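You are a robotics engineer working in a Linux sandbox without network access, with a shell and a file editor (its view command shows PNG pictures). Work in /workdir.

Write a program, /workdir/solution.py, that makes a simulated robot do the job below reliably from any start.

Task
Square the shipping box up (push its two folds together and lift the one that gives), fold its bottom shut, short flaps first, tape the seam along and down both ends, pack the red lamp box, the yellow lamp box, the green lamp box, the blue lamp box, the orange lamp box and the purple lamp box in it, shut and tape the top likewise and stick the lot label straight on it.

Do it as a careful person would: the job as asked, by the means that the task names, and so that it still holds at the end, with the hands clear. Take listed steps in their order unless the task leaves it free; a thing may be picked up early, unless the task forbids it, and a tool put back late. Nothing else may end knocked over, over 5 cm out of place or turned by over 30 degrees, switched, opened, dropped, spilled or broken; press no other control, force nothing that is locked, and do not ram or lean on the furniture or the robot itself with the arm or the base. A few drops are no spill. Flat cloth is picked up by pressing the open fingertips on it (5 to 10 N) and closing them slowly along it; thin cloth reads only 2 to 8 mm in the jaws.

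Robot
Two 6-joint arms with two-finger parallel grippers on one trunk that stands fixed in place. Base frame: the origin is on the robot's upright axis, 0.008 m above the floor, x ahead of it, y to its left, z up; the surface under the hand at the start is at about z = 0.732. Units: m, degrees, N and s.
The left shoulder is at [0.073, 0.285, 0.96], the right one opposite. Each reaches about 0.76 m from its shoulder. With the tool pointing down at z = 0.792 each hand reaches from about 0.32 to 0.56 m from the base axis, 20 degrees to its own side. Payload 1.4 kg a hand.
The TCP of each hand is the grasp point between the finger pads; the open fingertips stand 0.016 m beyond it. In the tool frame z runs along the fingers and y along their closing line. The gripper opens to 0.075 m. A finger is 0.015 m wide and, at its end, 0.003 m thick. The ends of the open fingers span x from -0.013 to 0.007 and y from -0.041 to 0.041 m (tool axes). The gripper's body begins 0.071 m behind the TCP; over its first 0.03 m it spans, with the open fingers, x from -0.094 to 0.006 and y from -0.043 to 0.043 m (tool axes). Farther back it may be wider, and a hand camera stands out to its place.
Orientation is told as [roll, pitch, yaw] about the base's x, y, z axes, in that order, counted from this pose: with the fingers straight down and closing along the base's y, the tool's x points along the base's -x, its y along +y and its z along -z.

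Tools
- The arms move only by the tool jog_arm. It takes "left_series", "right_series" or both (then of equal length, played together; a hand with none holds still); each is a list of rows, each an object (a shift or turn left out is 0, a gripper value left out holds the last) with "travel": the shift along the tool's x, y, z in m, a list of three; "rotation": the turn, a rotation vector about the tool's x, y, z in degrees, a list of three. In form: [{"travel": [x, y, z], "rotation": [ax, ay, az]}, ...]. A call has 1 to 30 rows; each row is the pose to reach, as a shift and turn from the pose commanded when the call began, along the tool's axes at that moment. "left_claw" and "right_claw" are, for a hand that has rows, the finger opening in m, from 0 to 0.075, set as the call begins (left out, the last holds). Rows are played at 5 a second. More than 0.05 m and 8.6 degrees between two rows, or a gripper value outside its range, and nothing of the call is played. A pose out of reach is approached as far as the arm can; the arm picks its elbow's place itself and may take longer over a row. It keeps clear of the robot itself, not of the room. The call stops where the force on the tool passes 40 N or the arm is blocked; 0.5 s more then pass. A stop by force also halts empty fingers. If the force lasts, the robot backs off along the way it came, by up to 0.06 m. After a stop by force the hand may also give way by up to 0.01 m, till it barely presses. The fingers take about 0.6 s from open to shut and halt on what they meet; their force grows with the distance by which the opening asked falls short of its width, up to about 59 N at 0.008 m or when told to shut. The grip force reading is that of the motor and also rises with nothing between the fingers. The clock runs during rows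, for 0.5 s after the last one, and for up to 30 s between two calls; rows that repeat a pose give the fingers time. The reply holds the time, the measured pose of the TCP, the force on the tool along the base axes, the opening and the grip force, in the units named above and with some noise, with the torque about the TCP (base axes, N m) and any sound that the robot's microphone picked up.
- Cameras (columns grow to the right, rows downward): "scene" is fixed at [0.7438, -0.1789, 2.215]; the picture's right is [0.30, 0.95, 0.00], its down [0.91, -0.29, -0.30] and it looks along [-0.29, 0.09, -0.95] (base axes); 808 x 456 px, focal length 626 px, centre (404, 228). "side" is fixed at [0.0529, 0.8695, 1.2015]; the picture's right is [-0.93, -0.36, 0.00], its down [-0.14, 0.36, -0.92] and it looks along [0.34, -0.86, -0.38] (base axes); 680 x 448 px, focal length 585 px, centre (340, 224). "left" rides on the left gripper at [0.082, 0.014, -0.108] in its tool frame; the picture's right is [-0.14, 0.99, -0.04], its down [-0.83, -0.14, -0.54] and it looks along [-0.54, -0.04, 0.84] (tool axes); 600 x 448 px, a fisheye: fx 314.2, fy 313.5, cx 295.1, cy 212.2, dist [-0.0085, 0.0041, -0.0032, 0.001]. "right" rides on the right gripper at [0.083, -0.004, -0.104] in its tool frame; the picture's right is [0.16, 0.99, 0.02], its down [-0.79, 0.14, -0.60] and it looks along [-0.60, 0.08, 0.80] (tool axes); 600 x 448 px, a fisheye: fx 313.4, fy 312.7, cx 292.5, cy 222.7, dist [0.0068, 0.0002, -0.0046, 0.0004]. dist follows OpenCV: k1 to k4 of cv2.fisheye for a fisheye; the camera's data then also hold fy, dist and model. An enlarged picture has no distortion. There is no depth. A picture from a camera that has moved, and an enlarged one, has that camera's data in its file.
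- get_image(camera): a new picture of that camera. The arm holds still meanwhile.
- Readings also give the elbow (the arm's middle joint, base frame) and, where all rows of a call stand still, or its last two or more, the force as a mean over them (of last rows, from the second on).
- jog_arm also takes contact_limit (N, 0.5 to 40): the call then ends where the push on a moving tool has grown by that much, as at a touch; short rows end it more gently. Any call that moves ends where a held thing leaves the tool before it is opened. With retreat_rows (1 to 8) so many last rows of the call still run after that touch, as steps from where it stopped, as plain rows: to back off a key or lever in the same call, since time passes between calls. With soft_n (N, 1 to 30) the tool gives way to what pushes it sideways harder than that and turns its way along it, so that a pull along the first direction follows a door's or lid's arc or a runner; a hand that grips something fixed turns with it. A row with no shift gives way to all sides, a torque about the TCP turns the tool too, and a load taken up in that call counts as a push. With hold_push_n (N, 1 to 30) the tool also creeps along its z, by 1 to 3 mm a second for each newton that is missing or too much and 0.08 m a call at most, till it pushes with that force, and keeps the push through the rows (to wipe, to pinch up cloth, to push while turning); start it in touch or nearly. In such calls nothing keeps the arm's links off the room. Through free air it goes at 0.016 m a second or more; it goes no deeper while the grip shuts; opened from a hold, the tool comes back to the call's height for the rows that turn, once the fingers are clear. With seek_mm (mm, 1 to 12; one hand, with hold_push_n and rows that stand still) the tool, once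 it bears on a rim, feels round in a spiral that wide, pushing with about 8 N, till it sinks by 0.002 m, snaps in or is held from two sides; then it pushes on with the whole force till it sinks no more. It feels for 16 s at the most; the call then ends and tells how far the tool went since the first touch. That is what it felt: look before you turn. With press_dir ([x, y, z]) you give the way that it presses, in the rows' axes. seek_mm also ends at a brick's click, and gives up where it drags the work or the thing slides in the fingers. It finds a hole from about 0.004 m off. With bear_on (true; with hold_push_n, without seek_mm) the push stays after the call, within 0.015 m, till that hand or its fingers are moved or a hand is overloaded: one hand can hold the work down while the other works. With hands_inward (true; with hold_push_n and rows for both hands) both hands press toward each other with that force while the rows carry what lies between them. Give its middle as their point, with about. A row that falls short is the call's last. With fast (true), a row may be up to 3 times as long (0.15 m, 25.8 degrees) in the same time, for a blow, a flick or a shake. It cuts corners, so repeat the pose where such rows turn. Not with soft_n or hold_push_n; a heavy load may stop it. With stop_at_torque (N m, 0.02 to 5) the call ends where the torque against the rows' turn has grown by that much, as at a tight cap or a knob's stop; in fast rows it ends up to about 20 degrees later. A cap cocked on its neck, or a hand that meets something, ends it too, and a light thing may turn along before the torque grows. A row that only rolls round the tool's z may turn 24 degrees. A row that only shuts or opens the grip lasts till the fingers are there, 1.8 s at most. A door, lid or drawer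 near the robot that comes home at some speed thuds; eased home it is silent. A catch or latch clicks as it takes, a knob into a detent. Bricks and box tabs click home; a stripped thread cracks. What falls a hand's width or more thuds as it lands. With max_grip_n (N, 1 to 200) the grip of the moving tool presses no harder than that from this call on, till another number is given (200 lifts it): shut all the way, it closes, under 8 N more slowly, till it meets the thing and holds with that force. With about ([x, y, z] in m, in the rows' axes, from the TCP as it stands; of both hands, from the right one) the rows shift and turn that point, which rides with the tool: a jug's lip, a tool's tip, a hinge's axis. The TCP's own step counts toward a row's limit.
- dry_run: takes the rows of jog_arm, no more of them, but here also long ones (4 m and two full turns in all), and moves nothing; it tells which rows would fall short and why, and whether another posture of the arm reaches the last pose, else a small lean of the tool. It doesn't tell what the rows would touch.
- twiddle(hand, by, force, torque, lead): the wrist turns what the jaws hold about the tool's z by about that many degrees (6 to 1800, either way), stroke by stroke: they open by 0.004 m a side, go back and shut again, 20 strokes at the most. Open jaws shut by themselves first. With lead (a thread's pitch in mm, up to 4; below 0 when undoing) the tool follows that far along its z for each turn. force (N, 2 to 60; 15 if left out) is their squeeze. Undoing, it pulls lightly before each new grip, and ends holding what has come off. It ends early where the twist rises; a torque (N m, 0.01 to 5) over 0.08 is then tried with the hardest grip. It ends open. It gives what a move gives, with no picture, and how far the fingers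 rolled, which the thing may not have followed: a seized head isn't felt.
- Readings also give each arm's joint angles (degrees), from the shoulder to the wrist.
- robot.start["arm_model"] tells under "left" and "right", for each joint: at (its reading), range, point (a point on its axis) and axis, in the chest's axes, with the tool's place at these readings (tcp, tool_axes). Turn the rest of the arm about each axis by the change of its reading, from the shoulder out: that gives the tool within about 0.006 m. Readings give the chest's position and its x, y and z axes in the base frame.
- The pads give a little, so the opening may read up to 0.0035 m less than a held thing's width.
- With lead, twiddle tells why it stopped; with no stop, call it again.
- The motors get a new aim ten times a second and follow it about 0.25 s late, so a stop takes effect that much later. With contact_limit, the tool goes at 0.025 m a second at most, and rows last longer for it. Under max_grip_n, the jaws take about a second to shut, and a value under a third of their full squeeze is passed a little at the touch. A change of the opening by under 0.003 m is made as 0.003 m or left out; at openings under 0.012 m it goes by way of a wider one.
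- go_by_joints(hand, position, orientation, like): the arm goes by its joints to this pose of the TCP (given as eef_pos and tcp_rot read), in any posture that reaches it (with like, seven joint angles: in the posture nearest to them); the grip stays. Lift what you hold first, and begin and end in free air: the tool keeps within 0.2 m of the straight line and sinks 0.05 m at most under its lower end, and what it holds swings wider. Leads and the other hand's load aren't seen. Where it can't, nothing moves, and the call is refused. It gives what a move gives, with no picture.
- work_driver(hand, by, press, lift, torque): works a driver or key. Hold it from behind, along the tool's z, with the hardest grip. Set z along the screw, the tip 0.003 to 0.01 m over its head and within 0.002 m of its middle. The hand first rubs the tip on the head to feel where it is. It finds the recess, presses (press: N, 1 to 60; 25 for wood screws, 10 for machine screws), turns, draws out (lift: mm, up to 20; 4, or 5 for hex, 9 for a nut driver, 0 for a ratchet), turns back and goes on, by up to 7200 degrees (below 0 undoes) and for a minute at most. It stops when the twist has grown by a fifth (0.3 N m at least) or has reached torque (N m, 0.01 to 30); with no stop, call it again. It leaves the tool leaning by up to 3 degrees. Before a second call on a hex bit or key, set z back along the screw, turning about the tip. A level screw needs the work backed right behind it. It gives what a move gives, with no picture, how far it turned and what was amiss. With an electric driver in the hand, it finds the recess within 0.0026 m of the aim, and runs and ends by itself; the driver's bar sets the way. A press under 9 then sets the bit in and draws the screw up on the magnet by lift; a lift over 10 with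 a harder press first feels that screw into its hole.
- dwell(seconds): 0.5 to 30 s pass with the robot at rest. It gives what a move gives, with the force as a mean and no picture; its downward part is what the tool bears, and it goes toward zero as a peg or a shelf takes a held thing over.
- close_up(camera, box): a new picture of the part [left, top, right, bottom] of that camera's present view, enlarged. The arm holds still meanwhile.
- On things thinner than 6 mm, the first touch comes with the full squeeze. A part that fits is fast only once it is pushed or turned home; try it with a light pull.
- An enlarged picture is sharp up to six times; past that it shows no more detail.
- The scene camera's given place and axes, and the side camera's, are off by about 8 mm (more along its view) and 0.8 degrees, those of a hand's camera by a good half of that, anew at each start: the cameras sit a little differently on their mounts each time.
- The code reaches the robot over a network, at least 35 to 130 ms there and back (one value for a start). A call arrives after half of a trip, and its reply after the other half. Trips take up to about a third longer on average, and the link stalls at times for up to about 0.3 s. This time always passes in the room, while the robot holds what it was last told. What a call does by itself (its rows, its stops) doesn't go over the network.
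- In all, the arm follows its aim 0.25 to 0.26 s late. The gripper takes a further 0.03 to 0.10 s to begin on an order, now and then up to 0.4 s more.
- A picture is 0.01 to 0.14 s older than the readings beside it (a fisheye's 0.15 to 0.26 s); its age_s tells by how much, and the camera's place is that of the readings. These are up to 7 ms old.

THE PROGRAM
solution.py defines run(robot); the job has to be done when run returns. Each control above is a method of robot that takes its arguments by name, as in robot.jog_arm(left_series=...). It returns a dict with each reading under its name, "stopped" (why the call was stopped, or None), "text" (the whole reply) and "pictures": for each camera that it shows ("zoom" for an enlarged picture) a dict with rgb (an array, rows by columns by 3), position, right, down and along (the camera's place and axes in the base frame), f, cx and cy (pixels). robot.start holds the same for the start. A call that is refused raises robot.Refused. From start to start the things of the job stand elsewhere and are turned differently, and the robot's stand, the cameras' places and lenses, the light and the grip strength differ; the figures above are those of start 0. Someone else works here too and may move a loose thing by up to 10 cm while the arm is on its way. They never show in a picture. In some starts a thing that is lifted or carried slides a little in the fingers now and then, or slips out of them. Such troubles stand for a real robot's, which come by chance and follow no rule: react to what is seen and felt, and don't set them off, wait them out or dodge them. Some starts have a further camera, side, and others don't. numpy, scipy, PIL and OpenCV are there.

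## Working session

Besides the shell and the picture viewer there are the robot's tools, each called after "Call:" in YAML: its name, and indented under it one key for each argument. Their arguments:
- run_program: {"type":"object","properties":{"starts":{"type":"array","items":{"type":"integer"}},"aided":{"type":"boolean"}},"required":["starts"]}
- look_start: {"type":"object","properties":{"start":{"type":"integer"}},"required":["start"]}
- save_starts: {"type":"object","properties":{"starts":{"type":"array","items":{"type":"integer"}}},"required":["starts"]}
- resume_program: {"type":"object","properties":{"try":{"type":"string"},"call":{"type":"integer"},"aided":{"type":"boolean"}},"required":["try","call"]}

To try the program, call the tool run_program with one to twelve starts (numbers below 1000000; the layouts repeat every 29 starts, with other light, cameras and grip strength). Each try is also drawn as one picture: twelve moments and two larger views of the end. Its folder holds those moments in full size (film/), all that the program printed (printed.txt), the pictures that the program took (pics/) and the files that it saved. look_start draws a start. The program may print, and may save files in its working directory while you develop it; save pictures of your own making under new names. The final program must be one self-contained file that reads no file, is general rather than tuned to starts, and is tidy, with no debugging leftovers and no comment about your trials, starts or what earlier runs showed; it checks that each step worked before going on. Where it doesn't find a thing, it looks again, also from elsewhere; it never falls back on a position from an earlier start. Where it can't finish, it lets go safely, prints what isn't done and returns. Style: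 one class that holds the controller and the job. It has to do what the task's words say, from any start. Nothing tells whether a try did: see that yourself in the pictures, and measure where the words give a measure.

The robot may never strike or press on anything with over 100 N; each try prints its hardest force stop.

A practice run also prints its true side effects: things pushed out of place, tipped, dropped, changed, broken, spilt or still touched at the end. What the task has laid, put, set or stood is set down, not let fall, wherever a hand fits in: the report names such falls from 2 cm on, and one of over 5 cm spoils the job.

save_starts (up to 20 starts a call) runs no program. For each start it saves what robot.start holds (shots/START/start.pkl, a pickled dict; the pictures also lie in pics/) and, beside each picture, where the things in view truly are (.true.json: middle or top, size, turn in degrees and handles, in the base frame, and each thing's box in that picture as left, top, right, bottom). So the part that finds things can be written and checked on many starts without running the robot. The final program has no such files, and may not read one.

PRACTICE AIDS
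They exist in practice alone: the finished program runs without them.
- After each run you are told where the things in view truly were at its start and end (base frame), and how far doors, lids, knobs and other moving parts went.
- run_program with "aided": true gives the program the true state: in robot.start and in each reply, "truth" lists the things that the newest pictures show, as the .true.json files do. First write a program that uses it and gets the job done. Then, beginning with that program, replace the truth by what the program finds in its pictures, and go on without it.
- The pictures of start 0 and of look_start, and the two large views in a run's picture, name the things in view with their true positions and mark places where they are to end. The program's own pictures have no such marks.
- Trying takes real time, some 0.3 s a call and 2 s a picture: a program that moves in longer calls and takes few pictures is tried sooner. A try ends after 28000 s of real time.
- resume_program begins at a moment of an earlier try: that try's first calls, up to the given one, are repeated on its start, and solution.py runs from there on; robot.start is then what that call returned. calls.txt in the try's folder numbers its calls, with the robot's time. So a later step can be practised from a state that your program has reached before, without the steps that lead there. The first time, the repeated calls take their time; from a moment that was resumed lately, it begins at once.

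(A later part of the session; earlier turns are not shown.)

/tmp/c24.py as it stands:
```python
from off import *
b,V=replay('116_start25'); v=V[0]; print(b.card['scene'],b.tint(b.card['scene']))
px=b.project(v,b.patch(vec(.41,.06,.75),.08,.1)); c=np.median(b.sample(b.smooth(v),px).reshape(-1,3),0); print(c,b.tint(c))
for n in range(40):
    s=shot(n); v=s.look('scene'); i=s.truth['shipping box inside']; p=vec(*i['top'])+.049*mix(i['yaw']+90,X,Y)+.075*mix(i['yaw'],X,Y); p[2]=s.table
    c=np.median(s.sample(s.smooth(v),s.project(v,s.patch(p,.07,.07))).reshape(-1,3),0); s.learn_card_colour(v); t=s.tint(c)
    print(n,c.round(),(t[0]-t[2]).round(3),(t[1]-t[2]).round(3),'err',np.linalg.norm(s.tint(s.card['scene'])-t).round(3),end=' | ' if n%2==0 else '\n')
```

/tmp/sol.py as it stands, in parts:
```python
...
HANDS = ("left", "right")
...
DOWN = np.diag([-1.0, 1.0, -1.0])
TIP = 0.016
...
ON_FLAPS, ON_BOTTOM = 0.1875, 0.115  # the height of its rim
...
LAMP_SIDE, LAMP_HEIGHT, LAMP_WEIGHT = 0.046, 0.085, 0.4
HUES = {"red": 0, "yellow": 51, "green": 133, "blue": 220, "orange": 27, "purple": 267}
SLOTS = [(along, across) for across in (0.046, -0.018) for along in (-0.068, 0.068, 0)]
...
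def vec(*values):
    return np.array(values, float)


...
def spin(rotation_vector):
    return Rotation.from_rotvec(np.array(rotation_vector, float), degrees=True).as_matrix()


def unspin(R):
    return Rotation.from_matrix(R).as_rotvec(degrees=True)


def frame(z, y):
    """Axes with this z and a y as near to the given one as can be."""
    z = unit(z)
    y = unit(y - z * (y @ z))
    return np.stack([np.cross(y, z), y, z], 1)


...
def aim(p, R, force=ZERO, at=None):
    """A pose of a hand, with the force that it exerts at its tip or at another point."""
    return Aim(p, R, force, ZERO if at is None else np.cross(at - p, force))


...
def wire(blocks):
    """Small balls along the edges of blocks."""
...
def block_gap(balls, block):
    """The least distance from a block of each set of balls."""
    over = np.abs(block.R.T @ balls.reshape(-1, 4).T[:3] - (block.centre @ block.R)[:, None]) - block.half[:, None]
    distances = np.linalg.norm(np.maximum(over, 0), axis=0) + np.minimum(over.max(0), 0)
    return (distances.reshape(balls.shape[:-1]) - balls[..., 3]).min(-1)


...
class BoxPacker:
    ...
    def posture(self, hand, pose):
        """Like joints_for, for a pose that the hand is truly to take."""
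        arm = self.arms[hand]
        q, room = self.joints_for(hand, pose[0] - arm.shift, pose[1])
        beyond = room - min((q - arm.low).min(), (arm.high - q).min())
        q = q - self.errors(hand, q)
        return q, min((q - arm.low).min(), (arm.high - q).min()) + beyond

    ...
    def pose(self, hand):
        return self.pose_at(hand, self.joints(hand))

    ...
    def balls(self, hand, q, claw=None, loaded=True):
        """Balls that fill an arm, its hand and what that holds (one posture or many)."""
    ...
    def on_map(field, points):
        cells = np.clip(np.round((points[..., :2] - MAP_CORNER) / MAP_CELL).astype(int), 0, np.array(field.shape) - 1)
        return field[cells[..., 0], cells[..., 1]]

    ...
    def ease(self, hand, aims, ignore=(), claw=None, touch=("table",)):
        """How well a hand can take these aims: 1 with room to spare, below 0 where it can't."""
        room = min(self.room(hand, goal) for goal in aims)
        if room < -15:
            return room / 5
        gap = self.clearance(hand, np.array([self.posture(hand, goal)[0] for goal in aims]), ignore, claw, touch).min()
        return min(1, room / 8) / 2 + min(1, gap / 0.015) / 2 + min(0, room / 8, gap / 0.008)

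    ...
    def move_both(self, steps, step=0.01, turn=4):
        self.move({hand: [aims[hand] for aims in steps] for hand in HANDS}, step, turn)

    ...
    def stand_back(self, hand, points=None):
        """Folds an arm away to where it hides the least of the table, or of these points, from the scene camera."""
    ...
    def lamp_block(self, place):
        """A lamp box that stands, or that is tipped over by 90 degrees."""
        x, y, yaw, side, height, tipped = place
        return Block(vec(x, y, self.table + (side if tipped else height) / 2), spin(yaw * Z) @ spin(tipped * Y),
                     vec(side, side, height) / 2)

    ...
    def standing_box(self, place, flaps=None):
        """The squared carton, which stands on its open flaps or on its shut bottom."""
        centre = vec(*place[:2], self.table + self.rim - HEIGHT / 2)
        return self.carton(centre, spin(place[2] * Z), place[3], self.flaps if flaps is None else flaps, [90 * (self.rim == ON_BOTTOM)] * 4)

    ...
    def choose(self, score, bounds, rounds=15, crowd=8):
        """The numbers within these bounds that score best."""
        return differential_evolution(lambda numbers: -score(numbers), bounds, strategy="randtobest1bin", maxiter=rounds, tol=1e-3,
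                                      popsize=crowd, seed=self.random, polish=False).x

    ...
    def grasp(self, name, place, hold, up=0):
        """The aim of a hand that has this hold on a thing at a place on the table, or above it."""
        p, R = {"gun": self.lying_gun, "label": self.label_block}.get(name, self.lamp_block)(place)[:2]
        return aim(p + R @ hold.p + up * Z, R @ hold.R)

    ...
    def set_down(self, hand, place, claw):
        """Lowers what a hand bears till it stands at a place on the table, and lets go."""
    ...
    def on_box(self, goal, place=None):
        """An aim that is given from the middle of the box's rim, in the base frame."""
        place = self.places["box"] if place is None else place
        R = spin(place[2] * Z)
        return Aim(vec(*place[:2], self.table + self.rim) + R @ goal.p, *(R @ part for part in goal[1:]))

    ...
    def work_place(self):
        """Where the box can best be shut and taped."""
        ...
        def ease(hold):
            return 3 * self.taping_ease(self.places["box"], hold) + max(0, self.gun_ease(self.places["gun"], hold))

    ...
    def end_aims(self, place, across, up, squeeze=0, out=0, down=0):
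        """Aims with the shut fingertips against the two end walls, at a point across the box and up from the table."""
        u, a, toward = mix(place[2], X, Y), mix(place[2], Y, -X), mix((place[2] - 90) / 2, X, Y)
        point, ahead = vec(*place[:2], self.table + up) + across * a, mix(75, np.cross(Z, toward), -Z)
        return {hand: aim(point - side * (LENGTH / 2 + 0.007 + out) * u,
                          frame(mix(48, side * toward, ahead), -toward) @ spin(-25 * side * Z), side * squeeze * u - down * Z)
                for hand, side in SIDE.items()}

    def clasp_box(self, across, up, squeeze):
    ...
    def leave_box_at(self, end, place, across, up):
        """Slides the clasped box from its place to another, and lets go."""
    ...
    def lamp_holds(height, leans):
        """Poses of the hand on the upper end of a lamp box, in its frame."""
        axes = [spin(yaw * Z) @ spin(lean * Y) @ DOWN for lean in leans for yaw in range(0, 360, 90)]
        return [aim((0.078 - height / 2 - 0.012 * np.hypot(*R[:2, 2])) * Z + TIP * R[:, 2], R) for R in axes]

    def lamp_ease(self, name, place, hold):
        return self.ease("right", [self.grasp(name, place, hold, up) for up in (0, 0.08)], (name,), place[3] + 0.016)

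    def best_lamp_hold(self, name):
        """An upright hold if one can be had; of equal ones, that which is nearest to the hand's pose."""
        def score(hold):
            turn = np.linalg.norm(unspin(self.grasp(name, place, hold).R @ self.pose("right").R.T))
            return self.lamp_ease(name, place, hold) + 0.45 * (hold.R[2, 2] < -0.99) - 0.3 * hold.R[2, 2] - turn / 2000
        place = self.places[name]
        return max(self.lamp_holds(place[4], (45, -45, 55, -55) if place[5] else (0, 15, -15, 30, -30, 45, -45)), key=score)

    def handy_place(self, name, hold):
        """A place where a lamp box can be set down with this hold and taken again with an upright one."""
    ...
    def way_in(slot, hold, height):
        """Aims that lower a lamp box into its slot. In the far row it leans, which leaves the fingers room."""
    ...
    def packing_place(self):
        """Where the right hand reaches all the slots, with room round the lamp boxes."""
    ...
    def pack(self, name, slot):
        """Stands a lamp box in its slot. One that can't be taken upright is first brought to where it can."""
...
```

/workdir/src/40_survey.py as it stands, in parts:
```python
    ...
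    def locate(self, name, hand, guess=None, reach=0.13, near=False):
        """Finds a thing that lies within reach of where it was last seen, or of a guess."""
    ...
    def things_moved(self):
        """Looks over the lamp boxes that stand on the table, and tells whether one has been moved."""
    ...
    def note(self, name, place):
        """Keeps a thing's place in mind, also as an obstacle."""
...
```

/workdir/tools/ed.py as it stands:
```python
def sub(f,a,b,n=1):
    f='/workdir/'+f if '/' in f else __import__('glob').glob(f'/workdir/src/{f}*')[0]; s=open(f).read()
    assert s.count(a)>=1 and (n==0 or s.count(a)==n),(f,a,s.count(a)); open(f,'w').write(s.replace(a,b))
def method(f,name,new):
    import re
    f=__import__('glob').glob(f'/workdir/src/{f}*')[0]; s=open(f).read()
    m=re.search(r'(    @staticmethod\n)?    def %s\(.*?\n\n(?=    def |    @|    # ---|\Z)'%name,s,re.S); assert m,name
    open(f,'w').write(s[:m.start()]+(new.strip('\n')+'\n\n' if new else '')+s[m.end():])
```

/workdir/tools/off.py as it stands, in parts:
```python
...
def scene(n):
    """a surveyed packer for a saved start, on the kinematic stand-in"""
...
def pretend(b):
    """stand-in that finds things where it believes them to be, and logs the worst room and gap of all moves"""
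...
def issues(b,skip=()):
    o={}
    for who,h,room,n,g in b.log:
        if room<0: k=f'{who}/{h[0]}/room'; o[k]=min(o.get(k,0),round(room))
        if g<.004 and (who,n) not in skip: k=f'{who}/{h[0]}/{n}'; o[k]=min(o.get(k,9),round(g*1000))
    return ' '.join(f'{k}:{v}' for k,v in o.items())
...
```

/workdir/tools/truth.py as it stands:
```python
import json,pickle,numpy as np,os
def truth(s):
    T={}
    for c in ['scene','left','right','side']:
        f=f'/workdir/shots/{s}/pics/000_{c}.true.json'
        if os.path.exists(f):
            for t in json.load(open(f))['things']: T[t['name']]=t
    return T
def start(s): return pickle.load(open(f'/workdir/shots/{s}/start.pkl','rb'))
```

View /workdir/view/a.png

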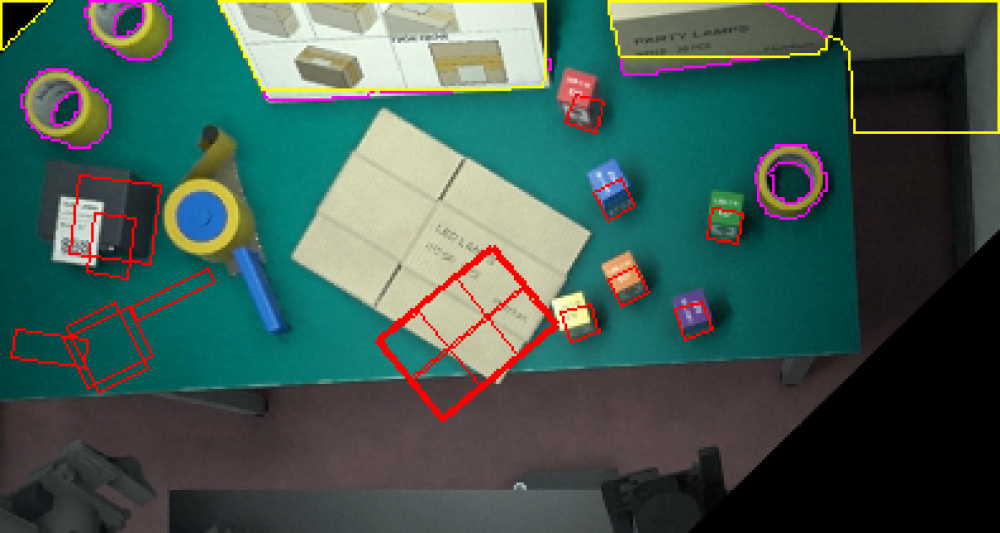

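```bash
cd /workdir && cat tools/both.sh; sed -n '70,100p' tools/off.py; cat > /tmp/c27.py <<'EOF'
from off import *
for n in map(int,sys.argv[1:]):
    b=scene(n); b.obstacles.pop('carton'); b.obstacles.pop('gun'); w=b.work_place(); b.rim=ON_BOTTOM; b.note('box',w); pl=b.packing_place()
    hold=b.lamp_holds(LAMP_HEIGHT,[0])[0]
    room=[min(b.room('right',b.on_box(g,pl)) for g in b.way_in(s,hold,LAMP_HEIGHT)[:3]) for s in SLOTS]
    gap=b.gap(wire(b.standing_box(pl)[::3]),('box','table')); b.note('box',pl); E=[]
    for k in HUES:
        if k in b.places: h=b.best_lamp_hold(k); E.append('%.1f/%d'%(b.lamp_ease(k,b.places[k],h),np.degrees(np.arccos(-h.R[2,2]))+.5)); b.obstacles.pop(k)
    print(n,pl[:3].round(3),'gap %.3f inland %.3f room %d'%(gap,b.on_map(b.inland,pl),min(room)),*E,flush=True)
EOF
(./py /tmp/c27.py $(seq 0 14) > /tmp/o1 2>&1 & ./py /tmp/c27.py $(seq 15 28) > /tmp/o2 2>&1; wait); cat /tmp/o1 /tmp/o2 | grep -v Warn; ./py /tmp/c24.py 2>/dev/null | grep 0.039
```

```text
#!/bin/bash
# runs a script over all layouts on two cores
cd /workdir; export OMP_NUM_THREADS=1 OPENBLAS_NUM_THREADS=1
./py $1 $(seq 0 14) > /tmp/o1 2>&1 & ./py $1 $(seq 15 29) > /tmp/o2 2>&1; wait; cat /tmp/o1 /tmp/o2 | cut -c1-${2:-220}
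            gaps['arm']=min(ball_gap(b.balls(h,q,None,False),b.balls(o,b.command(o,rows[o][i]) if o in ways else b.arms[o].commanded,None,False)) for i,q in enumerate(C))-.02
            gaps['load']=min(ball_gap(b.balls(h,q),b.balls(o,Q[o][i] if o in ways else b.posture(o,b.arms[o].goal)[0])) for i,q in enumerate(Q[h]))
            gaps['table']=block_gap(B,b.obstacles['table'][0]).min()+.012
            n=min(gaps,key=gaps.get); b.log.append((who,h,room,n,gaps[n]))
    b.move=move; b.opening=lambda h:getattr(b,'W',0.021); return b
def issues(b,skip=()):
    o={}
    for who,h,room,n,g in b.log:
        if room<0: k=f'{who}/{h[0]}/room'; o[k]=min(o.get(k,0),round(room))
        if g<.004 and (who,n) not in skip: k=f'{who}/{h[0]}/{n}'; o[k]=min(o.get(k,9),round(g*1000))
    return ' '.join(f'{k}:{v}' for k,v in o.items())
def squared(n,fresh=False):
    """a stand-in packer after the squaring"""
    import dry2
    f=f'/workdir/shots/{n}/squared.pkl'; b=pretend(scene(n))
    if fresh or not os.path.exists(f):
        b.crack_open=lambda p:1; b.spot_carton=lambda v,g,r:g; b.home=b.places['gun']; b.shift_gun(b.parking_place()); b.square_up(); pickle.dump((b.places,b.home),open(f,'wb'))
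    pl,b.home=pickle.load(open(f,'rb'))
    for k,p in pl.items(): b.note(k,p)
    b.log=[]; return b
unpack=_unpack
0 [  0.402   0.05  -56.922] gap 0.121 inland 0.145 room 8 1.0/0 1.0/0 1.0/0 1.0/0 0.8/0 1.0/0
1 [  0.443   0.007 -60.083] gap 0.138 inland 0.110 room 8 1.0/0 1.0/0 -0.5/45 1.0/30 1.0/0 0.7/0
2 [  0.422   0.028 -54.727] gap 0.074 inland 0.114 room 8 1.0/0 1.0/0 1.0/0 0.8/0 1.0/30 1.0/30
3 [  0.428   0.026 -60.407] gap 0.119 inland 0.185 room 8 1.0/0 1.0/0 1.0/0 1.0/0 1.0/0 1.0/0
4 [  0.441   0.001 -56.317] gap 0.019 inland 0.100 room 8 1.0/45 1.0/15 1.0/0 0.7/0 1.0/30 1.0/30
5 [  0.448  -0.033 -67.491] gap 0.139 inland 0.115 room 8 1.0/30 1.0/0 1.0/0 1.0/0 0.9/0 1.0/0
6 [  0.461  -0.013 -64.731] gap 0.118 inland 0.110 room 8 0.8/0 1.0/0 1.0/0 1.0/0 1.0/45 1.0/45
7 [  0.418   0.028 -53.525] gap 0.072 inland 0.110 room 7 1.0/0 1.0/0 1.0/0 1.0/30 1.0/0 1.0/30
8 [  0.411  -0.01  -62.948] gap 0.071 inland 0.165 room 8 1.0/0 1.0/0 1.0/0 1.0/0 1.0/0 1.0/15
9 [  0.428   0.027 -60.713] gap 0.079 inland 0.111 room 8 1.0/0 1.0/0 0.8/0 1.0/0 1.0/0 1.0/0
10 [  0.394   0.017 -59.17 ] gap 0.073 inland 0.175 room 8 1.0/0 0.8/0 1.0/0 1.0/0 1.0/0 1.0/15
11 [  0.458  -0.005 -61.245] gap 0.016 inland 0.100 room 8 1.0/30 1.0/0 0.8/0 0.9/0 1.0/45 0.7/0
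12 [  0.427   0.021 -61.712] gap 0.112 inland 0.125 room 8 1.0/0 1.0/0 1.0/15 1.0/0 0.7/0 1.0/0
13 [  0.389   0.079 -44.263] gap 0.070 inland 0.110 room 8 1.0/0 1.0/0 1.0/0 1.0/30 0.8/0 1.0/0
14 [  0.424   0.03  -55.509] gap 0.141 inland 0.120 room 8 1.0/0 1.0/0 1.0/0 1.0/30 1.0/0 1.0/30
15 [  0.469  -0.044 -69.276] gap 0.105 inland 0.110 room 8 1.0/15 0.8/0 1.0/0 1.0/0 1.0/15 1.0/0
16 [  0.403   0.051 -45.962] gap 0.040 inland 0.104 room 7 0.8/0 1.0/0 1.0/30 1.0/30 1.0/0 0.8/0
17 [  0.438   0.006 -58.085] gap 0.054 inland 0.110 room 8 1.0/30 1.0/0 1.0/0 1.0/0 1.0/0 0.7/0
18 [  0.407   0.042 -49.646] gap 0.038 inland 0.100 room 7 1.0/0 1.0/0 1.0/0 1.0/0 1.0/0 1.0/0
19 [  0.432   0.001 -63.45 ] gap 0.138 inland 0.134 room 8 1.0/0 1.0/0 1.0/0 1.0/0 1.0/0 1.0/30
20 [  0.372   0.073 -46.797] gap 0.049 inland 0.125 room 8 1.0/0 1.0/30 1.0/0 1.0/0 1.0/0 1.0/0
21 [  0.379   0.079 -44.132] gap 0.055 inland 0.130 room 8 1.0/0 1.0/0 1.0/0 1.0/0 1.0/0 1.0/15
22 [  0.438   0.025 -54.828] gap 0.024 inland 0.100 room 7 -2.3/30 1.0/30 0.6/30 0.7/0 0.6/0 1.0/0
23 [  0.404   0.044 -59.211] gap 0.010 inland 0.075 room 1 -6.9/45 0.5/0 1.0/15 1.0/30 1.0/0 1.0/0
24 [  0.424   0.019 -54.269] gap 0.072 inland 0.200 room 8 1.0/0 1.0/0 1.0/0 1.0/0 1.0/0 1.0/0
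25 [  0.403   0.03  -59.18 ] gap 0.074 inland 0.130 room 8 1.0/0 1.0/0 1.0/30 1.0/0 1.0/0 1.0/0
26 [  0.407   0.053 -47.666] gap 0.074 inland 0.170 room 8 1.0/0 1.0/0 1.0/0 1.0/15 1.0/0 1.0/0
27 [  0.373   0.078 -52.963] gap 0.068 inland 0.132 room 8 1.0/0 1.0/0 1.0/0 1.0/0 1.0/0 1.0/0
28 [  0.431   0.019 -62.526] gap 0.073 inland 0.210 room 8 1.0/0 1.0/0 1.0/0 1.0/0 0.7/0 1.0/0
16 [122. 123. 116.] 0.017 0.02 err 0.039 | 17 [147. 142. 122.] 0.059 0.048 err 0.003
```

```bash
cd /workdir && cat > /tmp/e1.py <<'EOF'
import sys; sys.path[:0]=['/workdir/tools']
from ed import sub, method
method('75','lamp_holds','''
    @staticmethod
    def lamp_holds(height, leans):
        """Poses of the hand on the upper end of a lamp box, in its frame. Those for a long reach are less deep."""
        return [aim((0.078 - height / 2 - 0.012 * np.hypot(*R[:2, 2])) * Z + (TIP - 0.012 * (abs(lean) > 55)) * R[:, 2], R)
                for lean in leans for R in (spin(yaw * Z) @ spin(lean * Y) @ DOWN for yaw in range(0, 360, 90))]
''')
method('75','lamp_ease','''
    def lamp_ease(self, name, place, hold, ignore=()):
        return self.ease("right", [self.grasp(name, place, hold, up) for up in (0, 0.08)], (name, *ignore), place[3] + 0.016)
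''')
method('75','best_lamp_hold','''
    def best_lamp_hold(self, name, ignore=()):
        """An upright hold if one can be had; of equal ones, that which is nearest to the hand's pose."""
        def score(hold):
            turn = np.linalg.norm(unspin(self.grasp(name, place, hold).R @ self.pose("right").R.T))
            return self.lamp_ease(name, place, hold, ignore) + 0.45 * (hold.R[2, 2] < -0.99) - 0.3 * hold.R[2, 2] - turn / 2000

        place = self.places[name]
        leans = (45, -45, 55, -55) if place[5] else (0, 15, -15, 30, -30, 45, -45, -56, -66)
        return max(self.lamp_holds(place[4], leans), key=score)
''')
method('75','handy_place','''
    def take_lamp(self, name):
        side = self.places[name][3]
        return self.take(name, "right", partial(self.best_lamp_hold, name), side + 0.016, 12, side)

    def set_lamp_down(self, name, hold, rightward=0):
        """Stands the held lamp box where it can be taken upright: near its last place, or so far to the right of that."""
        def place_of(numbers):
            return vec(*numbers, *last[3:5], 0)

        def score(numbers):
            place = place_of(numbers)
            free = min(1, self.on_map(self.inland, place) / 0.02 - 2.5, self.gap(wire([self.lamp_block(place)]), ["table"]) / 0.03)
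            if free < 0.5:
                return free - 9
            upright = max(self.lamp_ease(name, place, other) for other in self.lamp_holds(place[4], [0]))
            return free + min(upright, self.lamp_ease(name, place, hold)) - np.linalg.norm((place - last)[:2] + (0, rightward))

        last = self.places[name]
        bounds = [(0.3, 0.56), (-0.55, -0.1 - rightward), (-180, 180)]
        self.set_down("right", place_of(self.choose(score, bounds, 7, 16)), last[3] + 0.016)

    def clear_way_to(self, name):
        """Sets aside the lamp boxes that keep the hand from this one."""
        place = self.locate(name, "right")
        if self.lamp_ease(name, place, self.best_lamp_hold(name)) < 0.4:
            goal = self.grasp(name, place, self.best_lamp_hold(name, HUES))
            hand = self.balls("right", self.posture("right", goal)[0], place[3] + 0.016)
            for other in sorted(HUES.keys() & self.obstacles.keys() - {name}, key=lambda other: self.places[other][0]):
                if block_gap(hand, self.obstacles[other][0]) < 0.012:
                    self.set_lamp_down(other, self.take_lamp(other), 0.15)
''')
sub('75','''    def lower_into_box(''','''    def bring_box_to_lamps(self):
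        """Slides the box to where it can be packed. Lamp boxes that stand too close to there are first set aside."""
        for spare in (3, 2, 1, 0):
            self.things_moved()
            place = self.packing_place()
            gap, name = min((block_gap(wire(self.standing_box(place)), self.obstacles[name][0]), name) for name in HUES)
            if gap > 0.03 or not spare:
                break
            self.set_lamp_down(name, self.take_lamp(name), 0.15)
            self.stand_back("right")
        self.slide_box(place)

    def lower_into_box(''')
sub('75','''        for _ in range(3):
            side, height = self.locate(name, "right")[3:5]
            hold = self.take(name, "right", partial(self.best_lamp_hold, name), side + 0.016, 12, side)
            if hold.R[2, 2] < -0.99:
                break
            self.set_down("right", self.handy_place(name, hold), side + 0.016)
''','''        self.clear_way_to(name)
        for _ in range(3):
            hold = self.take_lamp(name)
            if hold.R[2, 2] < -0.99:
                break
            self.set_lamp_down(name, hold)
''')
sub('75','''        way = self.way_in(slot, hold, height)
''','''        side, height = self.places[name][3:5]
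        way = self.way_in(slot, hold, height)
''')
sub('70','''        self.things_moved()
        self.leave_box_at(self.packing_place(), place, across, up)''','''        self.leave_box(place, across, up)''')
method('70','leave_box_at','''
    def leave_box(self, place, across, up):
        self.move_both([self.end_aims(place, across, up, squeeze) for squeeze in (7, 4, 0)]
                       + [self.end_aims(place, across, up, out=0.015), self.end_aims(place, across, up + 0.02, out=0.035)])
        self.note("box", place)
        for hand in HANDS:
            self.stand_back(hand)
        self.locate("box", "left")
''')
method('70','slide_box','''
    def slide_box(self, end):
        way = np.linspace(self.clasp_box(0, 0.085, 7), end, 4)
        self.move_both([self.end_aims(place, 0, 0.085, 7, down=0.7) for place in way], 0.008, 3)
        self.leave_box(end, 0, 0.085)
''')
sub('90','''                ("turn it over", self.turn_over),
''','''                ("turn it over", self.turn_over),
                ("bring it to the lamp boxes", self.bring_box_to_lamps),
''')
EOF
./py /tmp/e1.py; cat > /tmp/c28.py <<'EOF'
from off import *
for n in map(int,sys.argv[1:]):
    b=pretend(scene(n)); b.obstacles.pop('carton'); b.obstacles.pop('gun'); w=b.work_place(); b.rim=ON_BOTTOM; b.note('box',w); b.W=.046; b.log=[]
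    if not all(k in b.places for k in HUES): continue
    tl=b.take_lamp; sd=b.set_down; E=[]
    def take(k):
        h=b.best_lamp_hold(k); E.append('%s%.1f/%d'%(k[0],b.lamp_ease(k,b.places[k],h),np.degrees(np.arccos(-h.R[2,2]))+.5)); return tl(k)
    def down(h,p,c): l=b.arms[h].load; sd(h,p,c); E.append('>(%.2f,%.2f)%.1f'%(*p[:2],b.lamp_ease(l.name,p,l.hold)))
    b.take_lamp=take; b.set_down=down
    try:
        b.bring_box_to_lamps(); pl=b.places['box']; E.append('BOX inland %.3f'%b.on_map(b.inland,pl))
        for k,s in zip(HUES,SLOTS): b.pack(k,s)
    except RuntimeError as e: E.append(str(e))
    print(n,*E,issues(b,[(w,k) for w in ('take','set_down','release') for k in HUES]),flush=True)
EOF
export OMP_NUM_THREADS=1 OPENBLAS_NUM_THREADS=1; (./py /tmp/c28.py 1 4 11 16 > /tmp/o1 2>&1 & ./py /tmp/c28.py 22 23 18 6 > /tmp/o2 2>&1; wait); cat /tmp/o1 /tmp/o2 | grep -v Warn | cut -c1-400
```

```text
1 BOX inland 0.110 r1.0/0 y1.0/0 o1.0/0 >(0.46,-0.52)0.9 g1.0/45 >(0.52,-0.28)1.0 g1.0/0 b1.0/30 >(0.55,-0.33)1.0 b1.0/0 o0.9/0 p0.7/0 
4 o1.0/0 >(0.51,-0.40)1.0 BOX inland 0.112 y1.0/15 >(0.48,-0.48)1.0 r1.0/45 >(0.43,-0.23)1.0 r1.0/0 y1.0/0 g1.0/0 b0.7/0 o1.0/0 p1.0/30 >(0.53,-0.38)1.0 p1.0/0 
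11 p1.0/15 >(0.51,-0.29)1.0 BOX inland 0.100 r1.0/30 >(0.55,-0.38)0.9 r0.8/0 y1.0/0 g1.0/0 b0.9/0 o0.9/45 >(0.54,-0.39)1.0 o1.0/0 p1.0/0 pack/r/room:-2
16 BOX inland 0.104 r0.8/0 y1.0/0 g1.0/30 >(0.53,-0.25)1.0 g1.0/0 b1.0/30 >(0.53,-0.21)1.0 b1.0/0 o1.0/0 p0.8/0 pack/r/room:0
22 o1.0/0 >(0.46,-0.36)1.0 BOX inland 0.103 b0.7/0 >(0.52,-0.43)1.0 g0.7/45 >(0.52,-0.29)1.0 r-2.1/30 >(0.48,-0.19)1.0 r1.0/0 y1.0/30 >(0.48,-0.20)1.0 y1.0/0 g1.0/0 b1.0/0 o1.0/0 p1.0/0 take/r/room:-5
23 y0.9/66 >(0.45,-0.37)1.0 BOX inland 0.105 r0.7/66 >(0.51,-0.46)1.0 r0.8/0 y1.0/0 g1.0/15 >(0.54,-0.34)1.0 g1.0/0 b1.0/30 >(0.54,-0.27)1.0 b1.0/0 o1.0/0 p1.0/0 
18 BOX inland 0.100 r1.0/0 y1.0/0 g1.0/0 b1.0/0 o1.0/0 p1.0/0 lower_into_box/r/clutter:-2 release/r/clutter:-1
6 BOX inland 0.110 r0.8/0 y1.0/0 g1.0/0 b1.0/0 o1.0/45 >(0.54,-0.34)1.0 o1.0/0 p1.0/45 >(0.55,-0.39)1.0 p1.0/0 pack/r/room:0
```

```bash
cd /workdir && wc -l src/*.py && cat tools/go.py && cat src/90_job.py
```

```text
   182 src/00_head.py
   193 src/10_kin.py
   194 src/20_motion.py
   225 src/30_vision.py
    67 src/35_shapes.py
    86 src/38_calib.py
   180 src/40_survey.py
   145 src/50_gun.py
   182 src/55_square.py
   116 src/60_flaps.py
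   186 src/65_tape.py
    47 src/70_turn.py
   116 src/75_pack.py
    83 src/80_label.py
    59 src/90_job.py
     3 src/99_end.py
  2064 total
"""go.py UNTIL [run key]: dev build that does the job's steps up to UNTIL"""
import sys; import dev
st=None
if len(sys.argv)>2: d,n,st=dev.getstate(*sys.argv[2:4]); print(d,n)
open('/workdir/solution.py','w').write(dev.text('d4',st)+f'\nUNTIL={sys.argv[1]}\n')
    # ------------------------------------------------------------------ the job

    def steps(self):
        return [("find the things", self.survey),
                ("lay the tape gun ready", lambda: self.shift_gun(self.parking_place())),
                ("square the box up", partial(self.insist, self.square_up, "the carton doesn't open")),
                ("stand it on its head", self.stand_up),
                ("fold its bottom shut", self.shut_flaps),
                ("tape its bottom", self.tape),
                ("turn it over", self.turn_over),
                ("bring it to the lamp boxes", self.bring_box_to_lamps),
                *((f"pack the {title(name)}", partial(self.pack, name, slot)) for name, slot in zip(HUES, SLOTS)),
                ("slide the box back", lambda: self.slide_box(self.work_place())),
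                ("fold its top shut", self.shut_flaps),
                ("tape its top", self.tape),
                ("put the tape gun back", self.put_gun_back),
                ("stick the label on", self.stick_label)]

    def find_fallen(self):
        """Finds what has slipped out of a hand."""
        hand, name = self.fallen
        guess = vec(*self.pose(hand).p[:2], *self.places[name][2:])
        self.grip(hand, 0.05)
        self.stand_back(hand)
        self.locate(name, hand, guess, 0.25)

    def see_through(self, step):
        """Does a step, and does it anew if a thing slips out of the fingers on the way."""
        for _ in range(4):
            try:
                return step()
            except InterruptedError:
                P("   FALLEN", self.fallen, self.pose(self.fallen[0]).p)
                self.find_fallen()
        raise RuntimeError("things keep slipping out of the fingers")

    def let_go(self, hand):
        """Sets down what a hand bears, or draws it off what it touches, and folds the arm away."""
        arm = self.arms[hand]
        if arm.load:
            self.set_down(hand, self.places[arm.load.name], min(OPEN, self.opening(hand) + 0.02))
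        else:
            self.move({hand: [self.pose(hand)]})
            self.grip(hand, 0.03)
            self.move({hand: [shifted(arm.goal, 0.05 * Z - 0.03 * arm.goal.R[:, 2])]})
        self.stand_back(hand)

    def run(self):
        steps = self.steps()
        try:
            while steps:
                self.see_through(steps[0][1])
                del steps[0]
        except (RuntimeError, InterruptedError, self.robot.Refused) as trouble:
            print(f"Stopped, as {trouble}. Not done: {', '.join(what for what, _ in steps)}.")
            for hand in HANDS:
                with suppress(RuntimeError, InterruptedError, self.robot.Refused):
                    self.let_go(hand)
```

```bash
cd /workdir && cat src/75_pack.py
```

```text
    # ------------------------------------------------------------------ packing

    @staticmethod
    def lamp_holds(height, leans):
        """Poses of the hand on the upper end of a lamp box, in its frame. Those for a long reach are less deep."""
        return [aim((0.078 - height / 2 - 0.012 * np.hypot(*R[:2, 2])) * Z + (TIP - 0.012 * (abs(lean) > 55)) * R[:, 2], R)
                for lean in leans for R in (spin(yaw * Z) @ spin(lean * Y) @ DOWN for yaw in range(0, 360, 90))]

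    def lamp_ease(self, name, place, hold, ignore=()):
        return self.ease("right", [self.grasp(name, place, hold, up) for up in (0, 0.08)], (name, *ignore), place[3] + 0.016)

    def best_lamp_hold(self, name, ignore=()):
        """An upright hold if one can be had; of equal ones, that which is nearest to the hand's pose."""
        def score(hold):
            turn = np.linalg.norm(unspin(self.grasp(name, place, hold).R @ self.pose("right").R.T))
            return self.lamp_ease(name, place, hold, ignore) + 0.45 * (hold.R[2, 2] < -0.99) - 0.3 * hold.R[2, 2] - turn / 2000

        place = self.places[name]
        leans = (45, -45, 55, -55) if place[5] else (0, 15, -15, 30, -30, 45, -45, -56, -66)
        return max(self.lamp_holds(place[4], leans), key=score)

    def take_lamp(self, name):
        side = self.places[name][3]
        return self.take(name, "right", partial(self.best_lamp_hold, name), side + 0.016, 12, side)

    def set_lamp_down(self, name, hold, rightward=0):
        """Stands the held lamp box where it can be taken upright: near its last place, or so far to the right of that."""
        def place_of(numbers):
            return vec(*numbers, *last[3:5], 0)

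        def score(numbers):
            place = place_of(numbers)
            free = min(1, self.on_map(self.inland, place) / 0.02 - 2.5, self.gap(wire([self.lamp_block(place)]), ["table"]) / 0.03)
            if free < 0.5:
                return free - 9
            upright = max(self.lamp_ease(name, place, other) for other in self.lamp_holds(place[4], [0]))
            return free + min(upright, self.lamp_ease(name, place, hold)) - np.linalg.norm((place - last)[:2] + (0, rightward))

        last = self.places[name]
        bounds = [(0.3, 0.56), (-0.55, -0.1 - rightward), (-180, 180)]
        self.set_down("right", place_of(self.choose(score, bounds, 7, 16)), last[3] + 0.016)

    def clear_way_to(self, name):
        """Sets aside the lamp boxes that keep the hand from this one."""
        place = self.locate(name, "right")
        if self.lamp_ease(name, place, self.best_lamp_hold(name)) < 0.4:
            goal = self.grasp(name, place, self.best_lamp_hold(name, HUES))
            hand = self.balls("right", self.posture("right", goal)[0], place[3] + 0.016)
            for other in sorted(HUES.keys() & self.obstacles.keys() - {name}, key=lambda other: self.places[other][0]):
                if block_gap(hand, self.obstacles[other][0]) < 0.012:
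                    self.set_lamp_down(other, self.take_lamp(other), 0.15)

    @staticmethod
    def way_in(slot, hold, height):
        """Aims that lower a lamp box into its slot. In the far row it leans, which leaves the fingers room."""
        along, across = slot
        far, camera = across > 0, 180 * (along < 0)
        steps = [(0.035, 0.21, 20), (0.03, 0.15, 13), (0.025, 0.1, 8), (0.035, 0.03, 8), (across, 0.004, 8)] if far else \
                [(across + 0.01, 0.21, 20), (across + 0.005, 0.15, 13), (across, 0.1, 4), (across, 0.03, 0), (across, 0.001, 0)]
        turn, floor = spin(90 * round((camera - heading(hold.R[:, 0])) / 90) * Z), BOARD * (1 + bool(along)) - ON_BOTTOM
        return [aim(vec(along, a, floor + up) + spin(lean * X) @ turn @ (hold.p + height / 2 * Z), spin(lean * X) @ turn @ hold.R)
                for a, up, lean in steps]

    def packing_place(self):
        """Where the right hand reaches all the slots, with room round the lamp boxes."""
        def score(numbers):
            place = vec(*numbers, 90)
            way = [np.c_[walls[:, :3] @ spin(yaw * Z).T + (x, y, 0), walls[:, 3]]
                   for x, y, yaw, _ in np.linspace(self.places["box"], place, 7)[1:]]
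            free = min(1, self.gap(way[-1], ("box", "table")) / 0.07, self.on_map(self.inland, place) / 0.02 - 4.5,
                       self.gap(np.vstack(way), ("box", "table", "spot")) / 0.003 - 4)
            room = min(self.room("right", self.on_box(goal, place)) for goal in aims)
            sliding = self.ease_of_both([self.end_aims(place, 0.015, 0.09, out=out) for out in (0, 0.035)], ["box"])
            return 2 * free + min(1, room / 8) + sliding - np.abs(place - self.places["box"]) @ (1, 1, 0.002, 0)

        hold, walls = self.lamp_holds(LAMP_HEIGHT, [0])[0], wire(self.standing_box(vec(0, 0, 0, 90))[::3])
        aims = [goal for slot in SLOTS for goal in self.way_in(slot, hold, LAMP_HEIGHT)[:3]]
        return vec(*self.choose(score, [(0.37, 0.5), (-0.14, 0.08), (-75, -42)], 10, 8), 90)

    def bring_box_to_lamps(self):
        """Slides the box to where it can be packed. Lamp boxes that stand too close to there are first set aside."""
        for spare in (3, 2, 1, 0):
            self.things_moved()
            place = self.packing_place()
            gap, name = min((block_gap(wire(self.standing_box(place)), self.obstacles[name][0]), name) for name in HUES)
            if gap > 0.03 or not spare:
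                break
            self.set_lamp_down(name, self.take_lamp(name), 0.15)
            self.stand_back("right")
        self.slide_box(place)

    def lower_into_box(self, way):
        """Lowers the held lamp box along its way in. It tells whether it got past its neighbours."""
        self.follow_box()
        self.work({"right": way[:3]}, 0.02)
        self.work({"right": way[3:4]}, 0.012)
        free = self.pose("right").p[2] < self.arms["right"].goal.p[2] + 0.014
        self.work({"right": way[4:] if free else way[2::-1]}, 0.012)
        return free

    def pack(self, name, slot):
        """Stands a lamp box in its slot. One that can't be taken upright is first brought to where it can."""
        self.clear_way_to(name)
        for _ in range(3):
            hold = self.take_lamp(name)
            if hold.R[2, 2] < -0.99:
                break
            self.set_lamp_down(name, hold)
        self.expect(self.arms["right"].load, f"the right hand gets no upright hold of the {title(name)}")
        side, height = self.places[name][3:5]
        way = self.way_in(slot, hold, height)
        self.travel("right", self.on_box(way[0]))
        self.insist(partial(self.lower_into_box, way), f"the {title(name)} doesn't go in")
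        P("   miss", self.release("right", side + 0.01))
        self.work({"right": [shifted(way[-1], 0.03 * Z), way[2], shifted(way[1], 0.02 * Z)]}, 0.02)
```

```bash
cd /workdir/tools && ../py go.py 19 && cd .. && tail -3 solution.py
```

```text
        t=time.process_time(); s.see_through(step); s.done=i+1; s.mark(f's{i+1}'); P('   done:',what,'cpu',round(time.process_time()-t))

UNTIL=19
```

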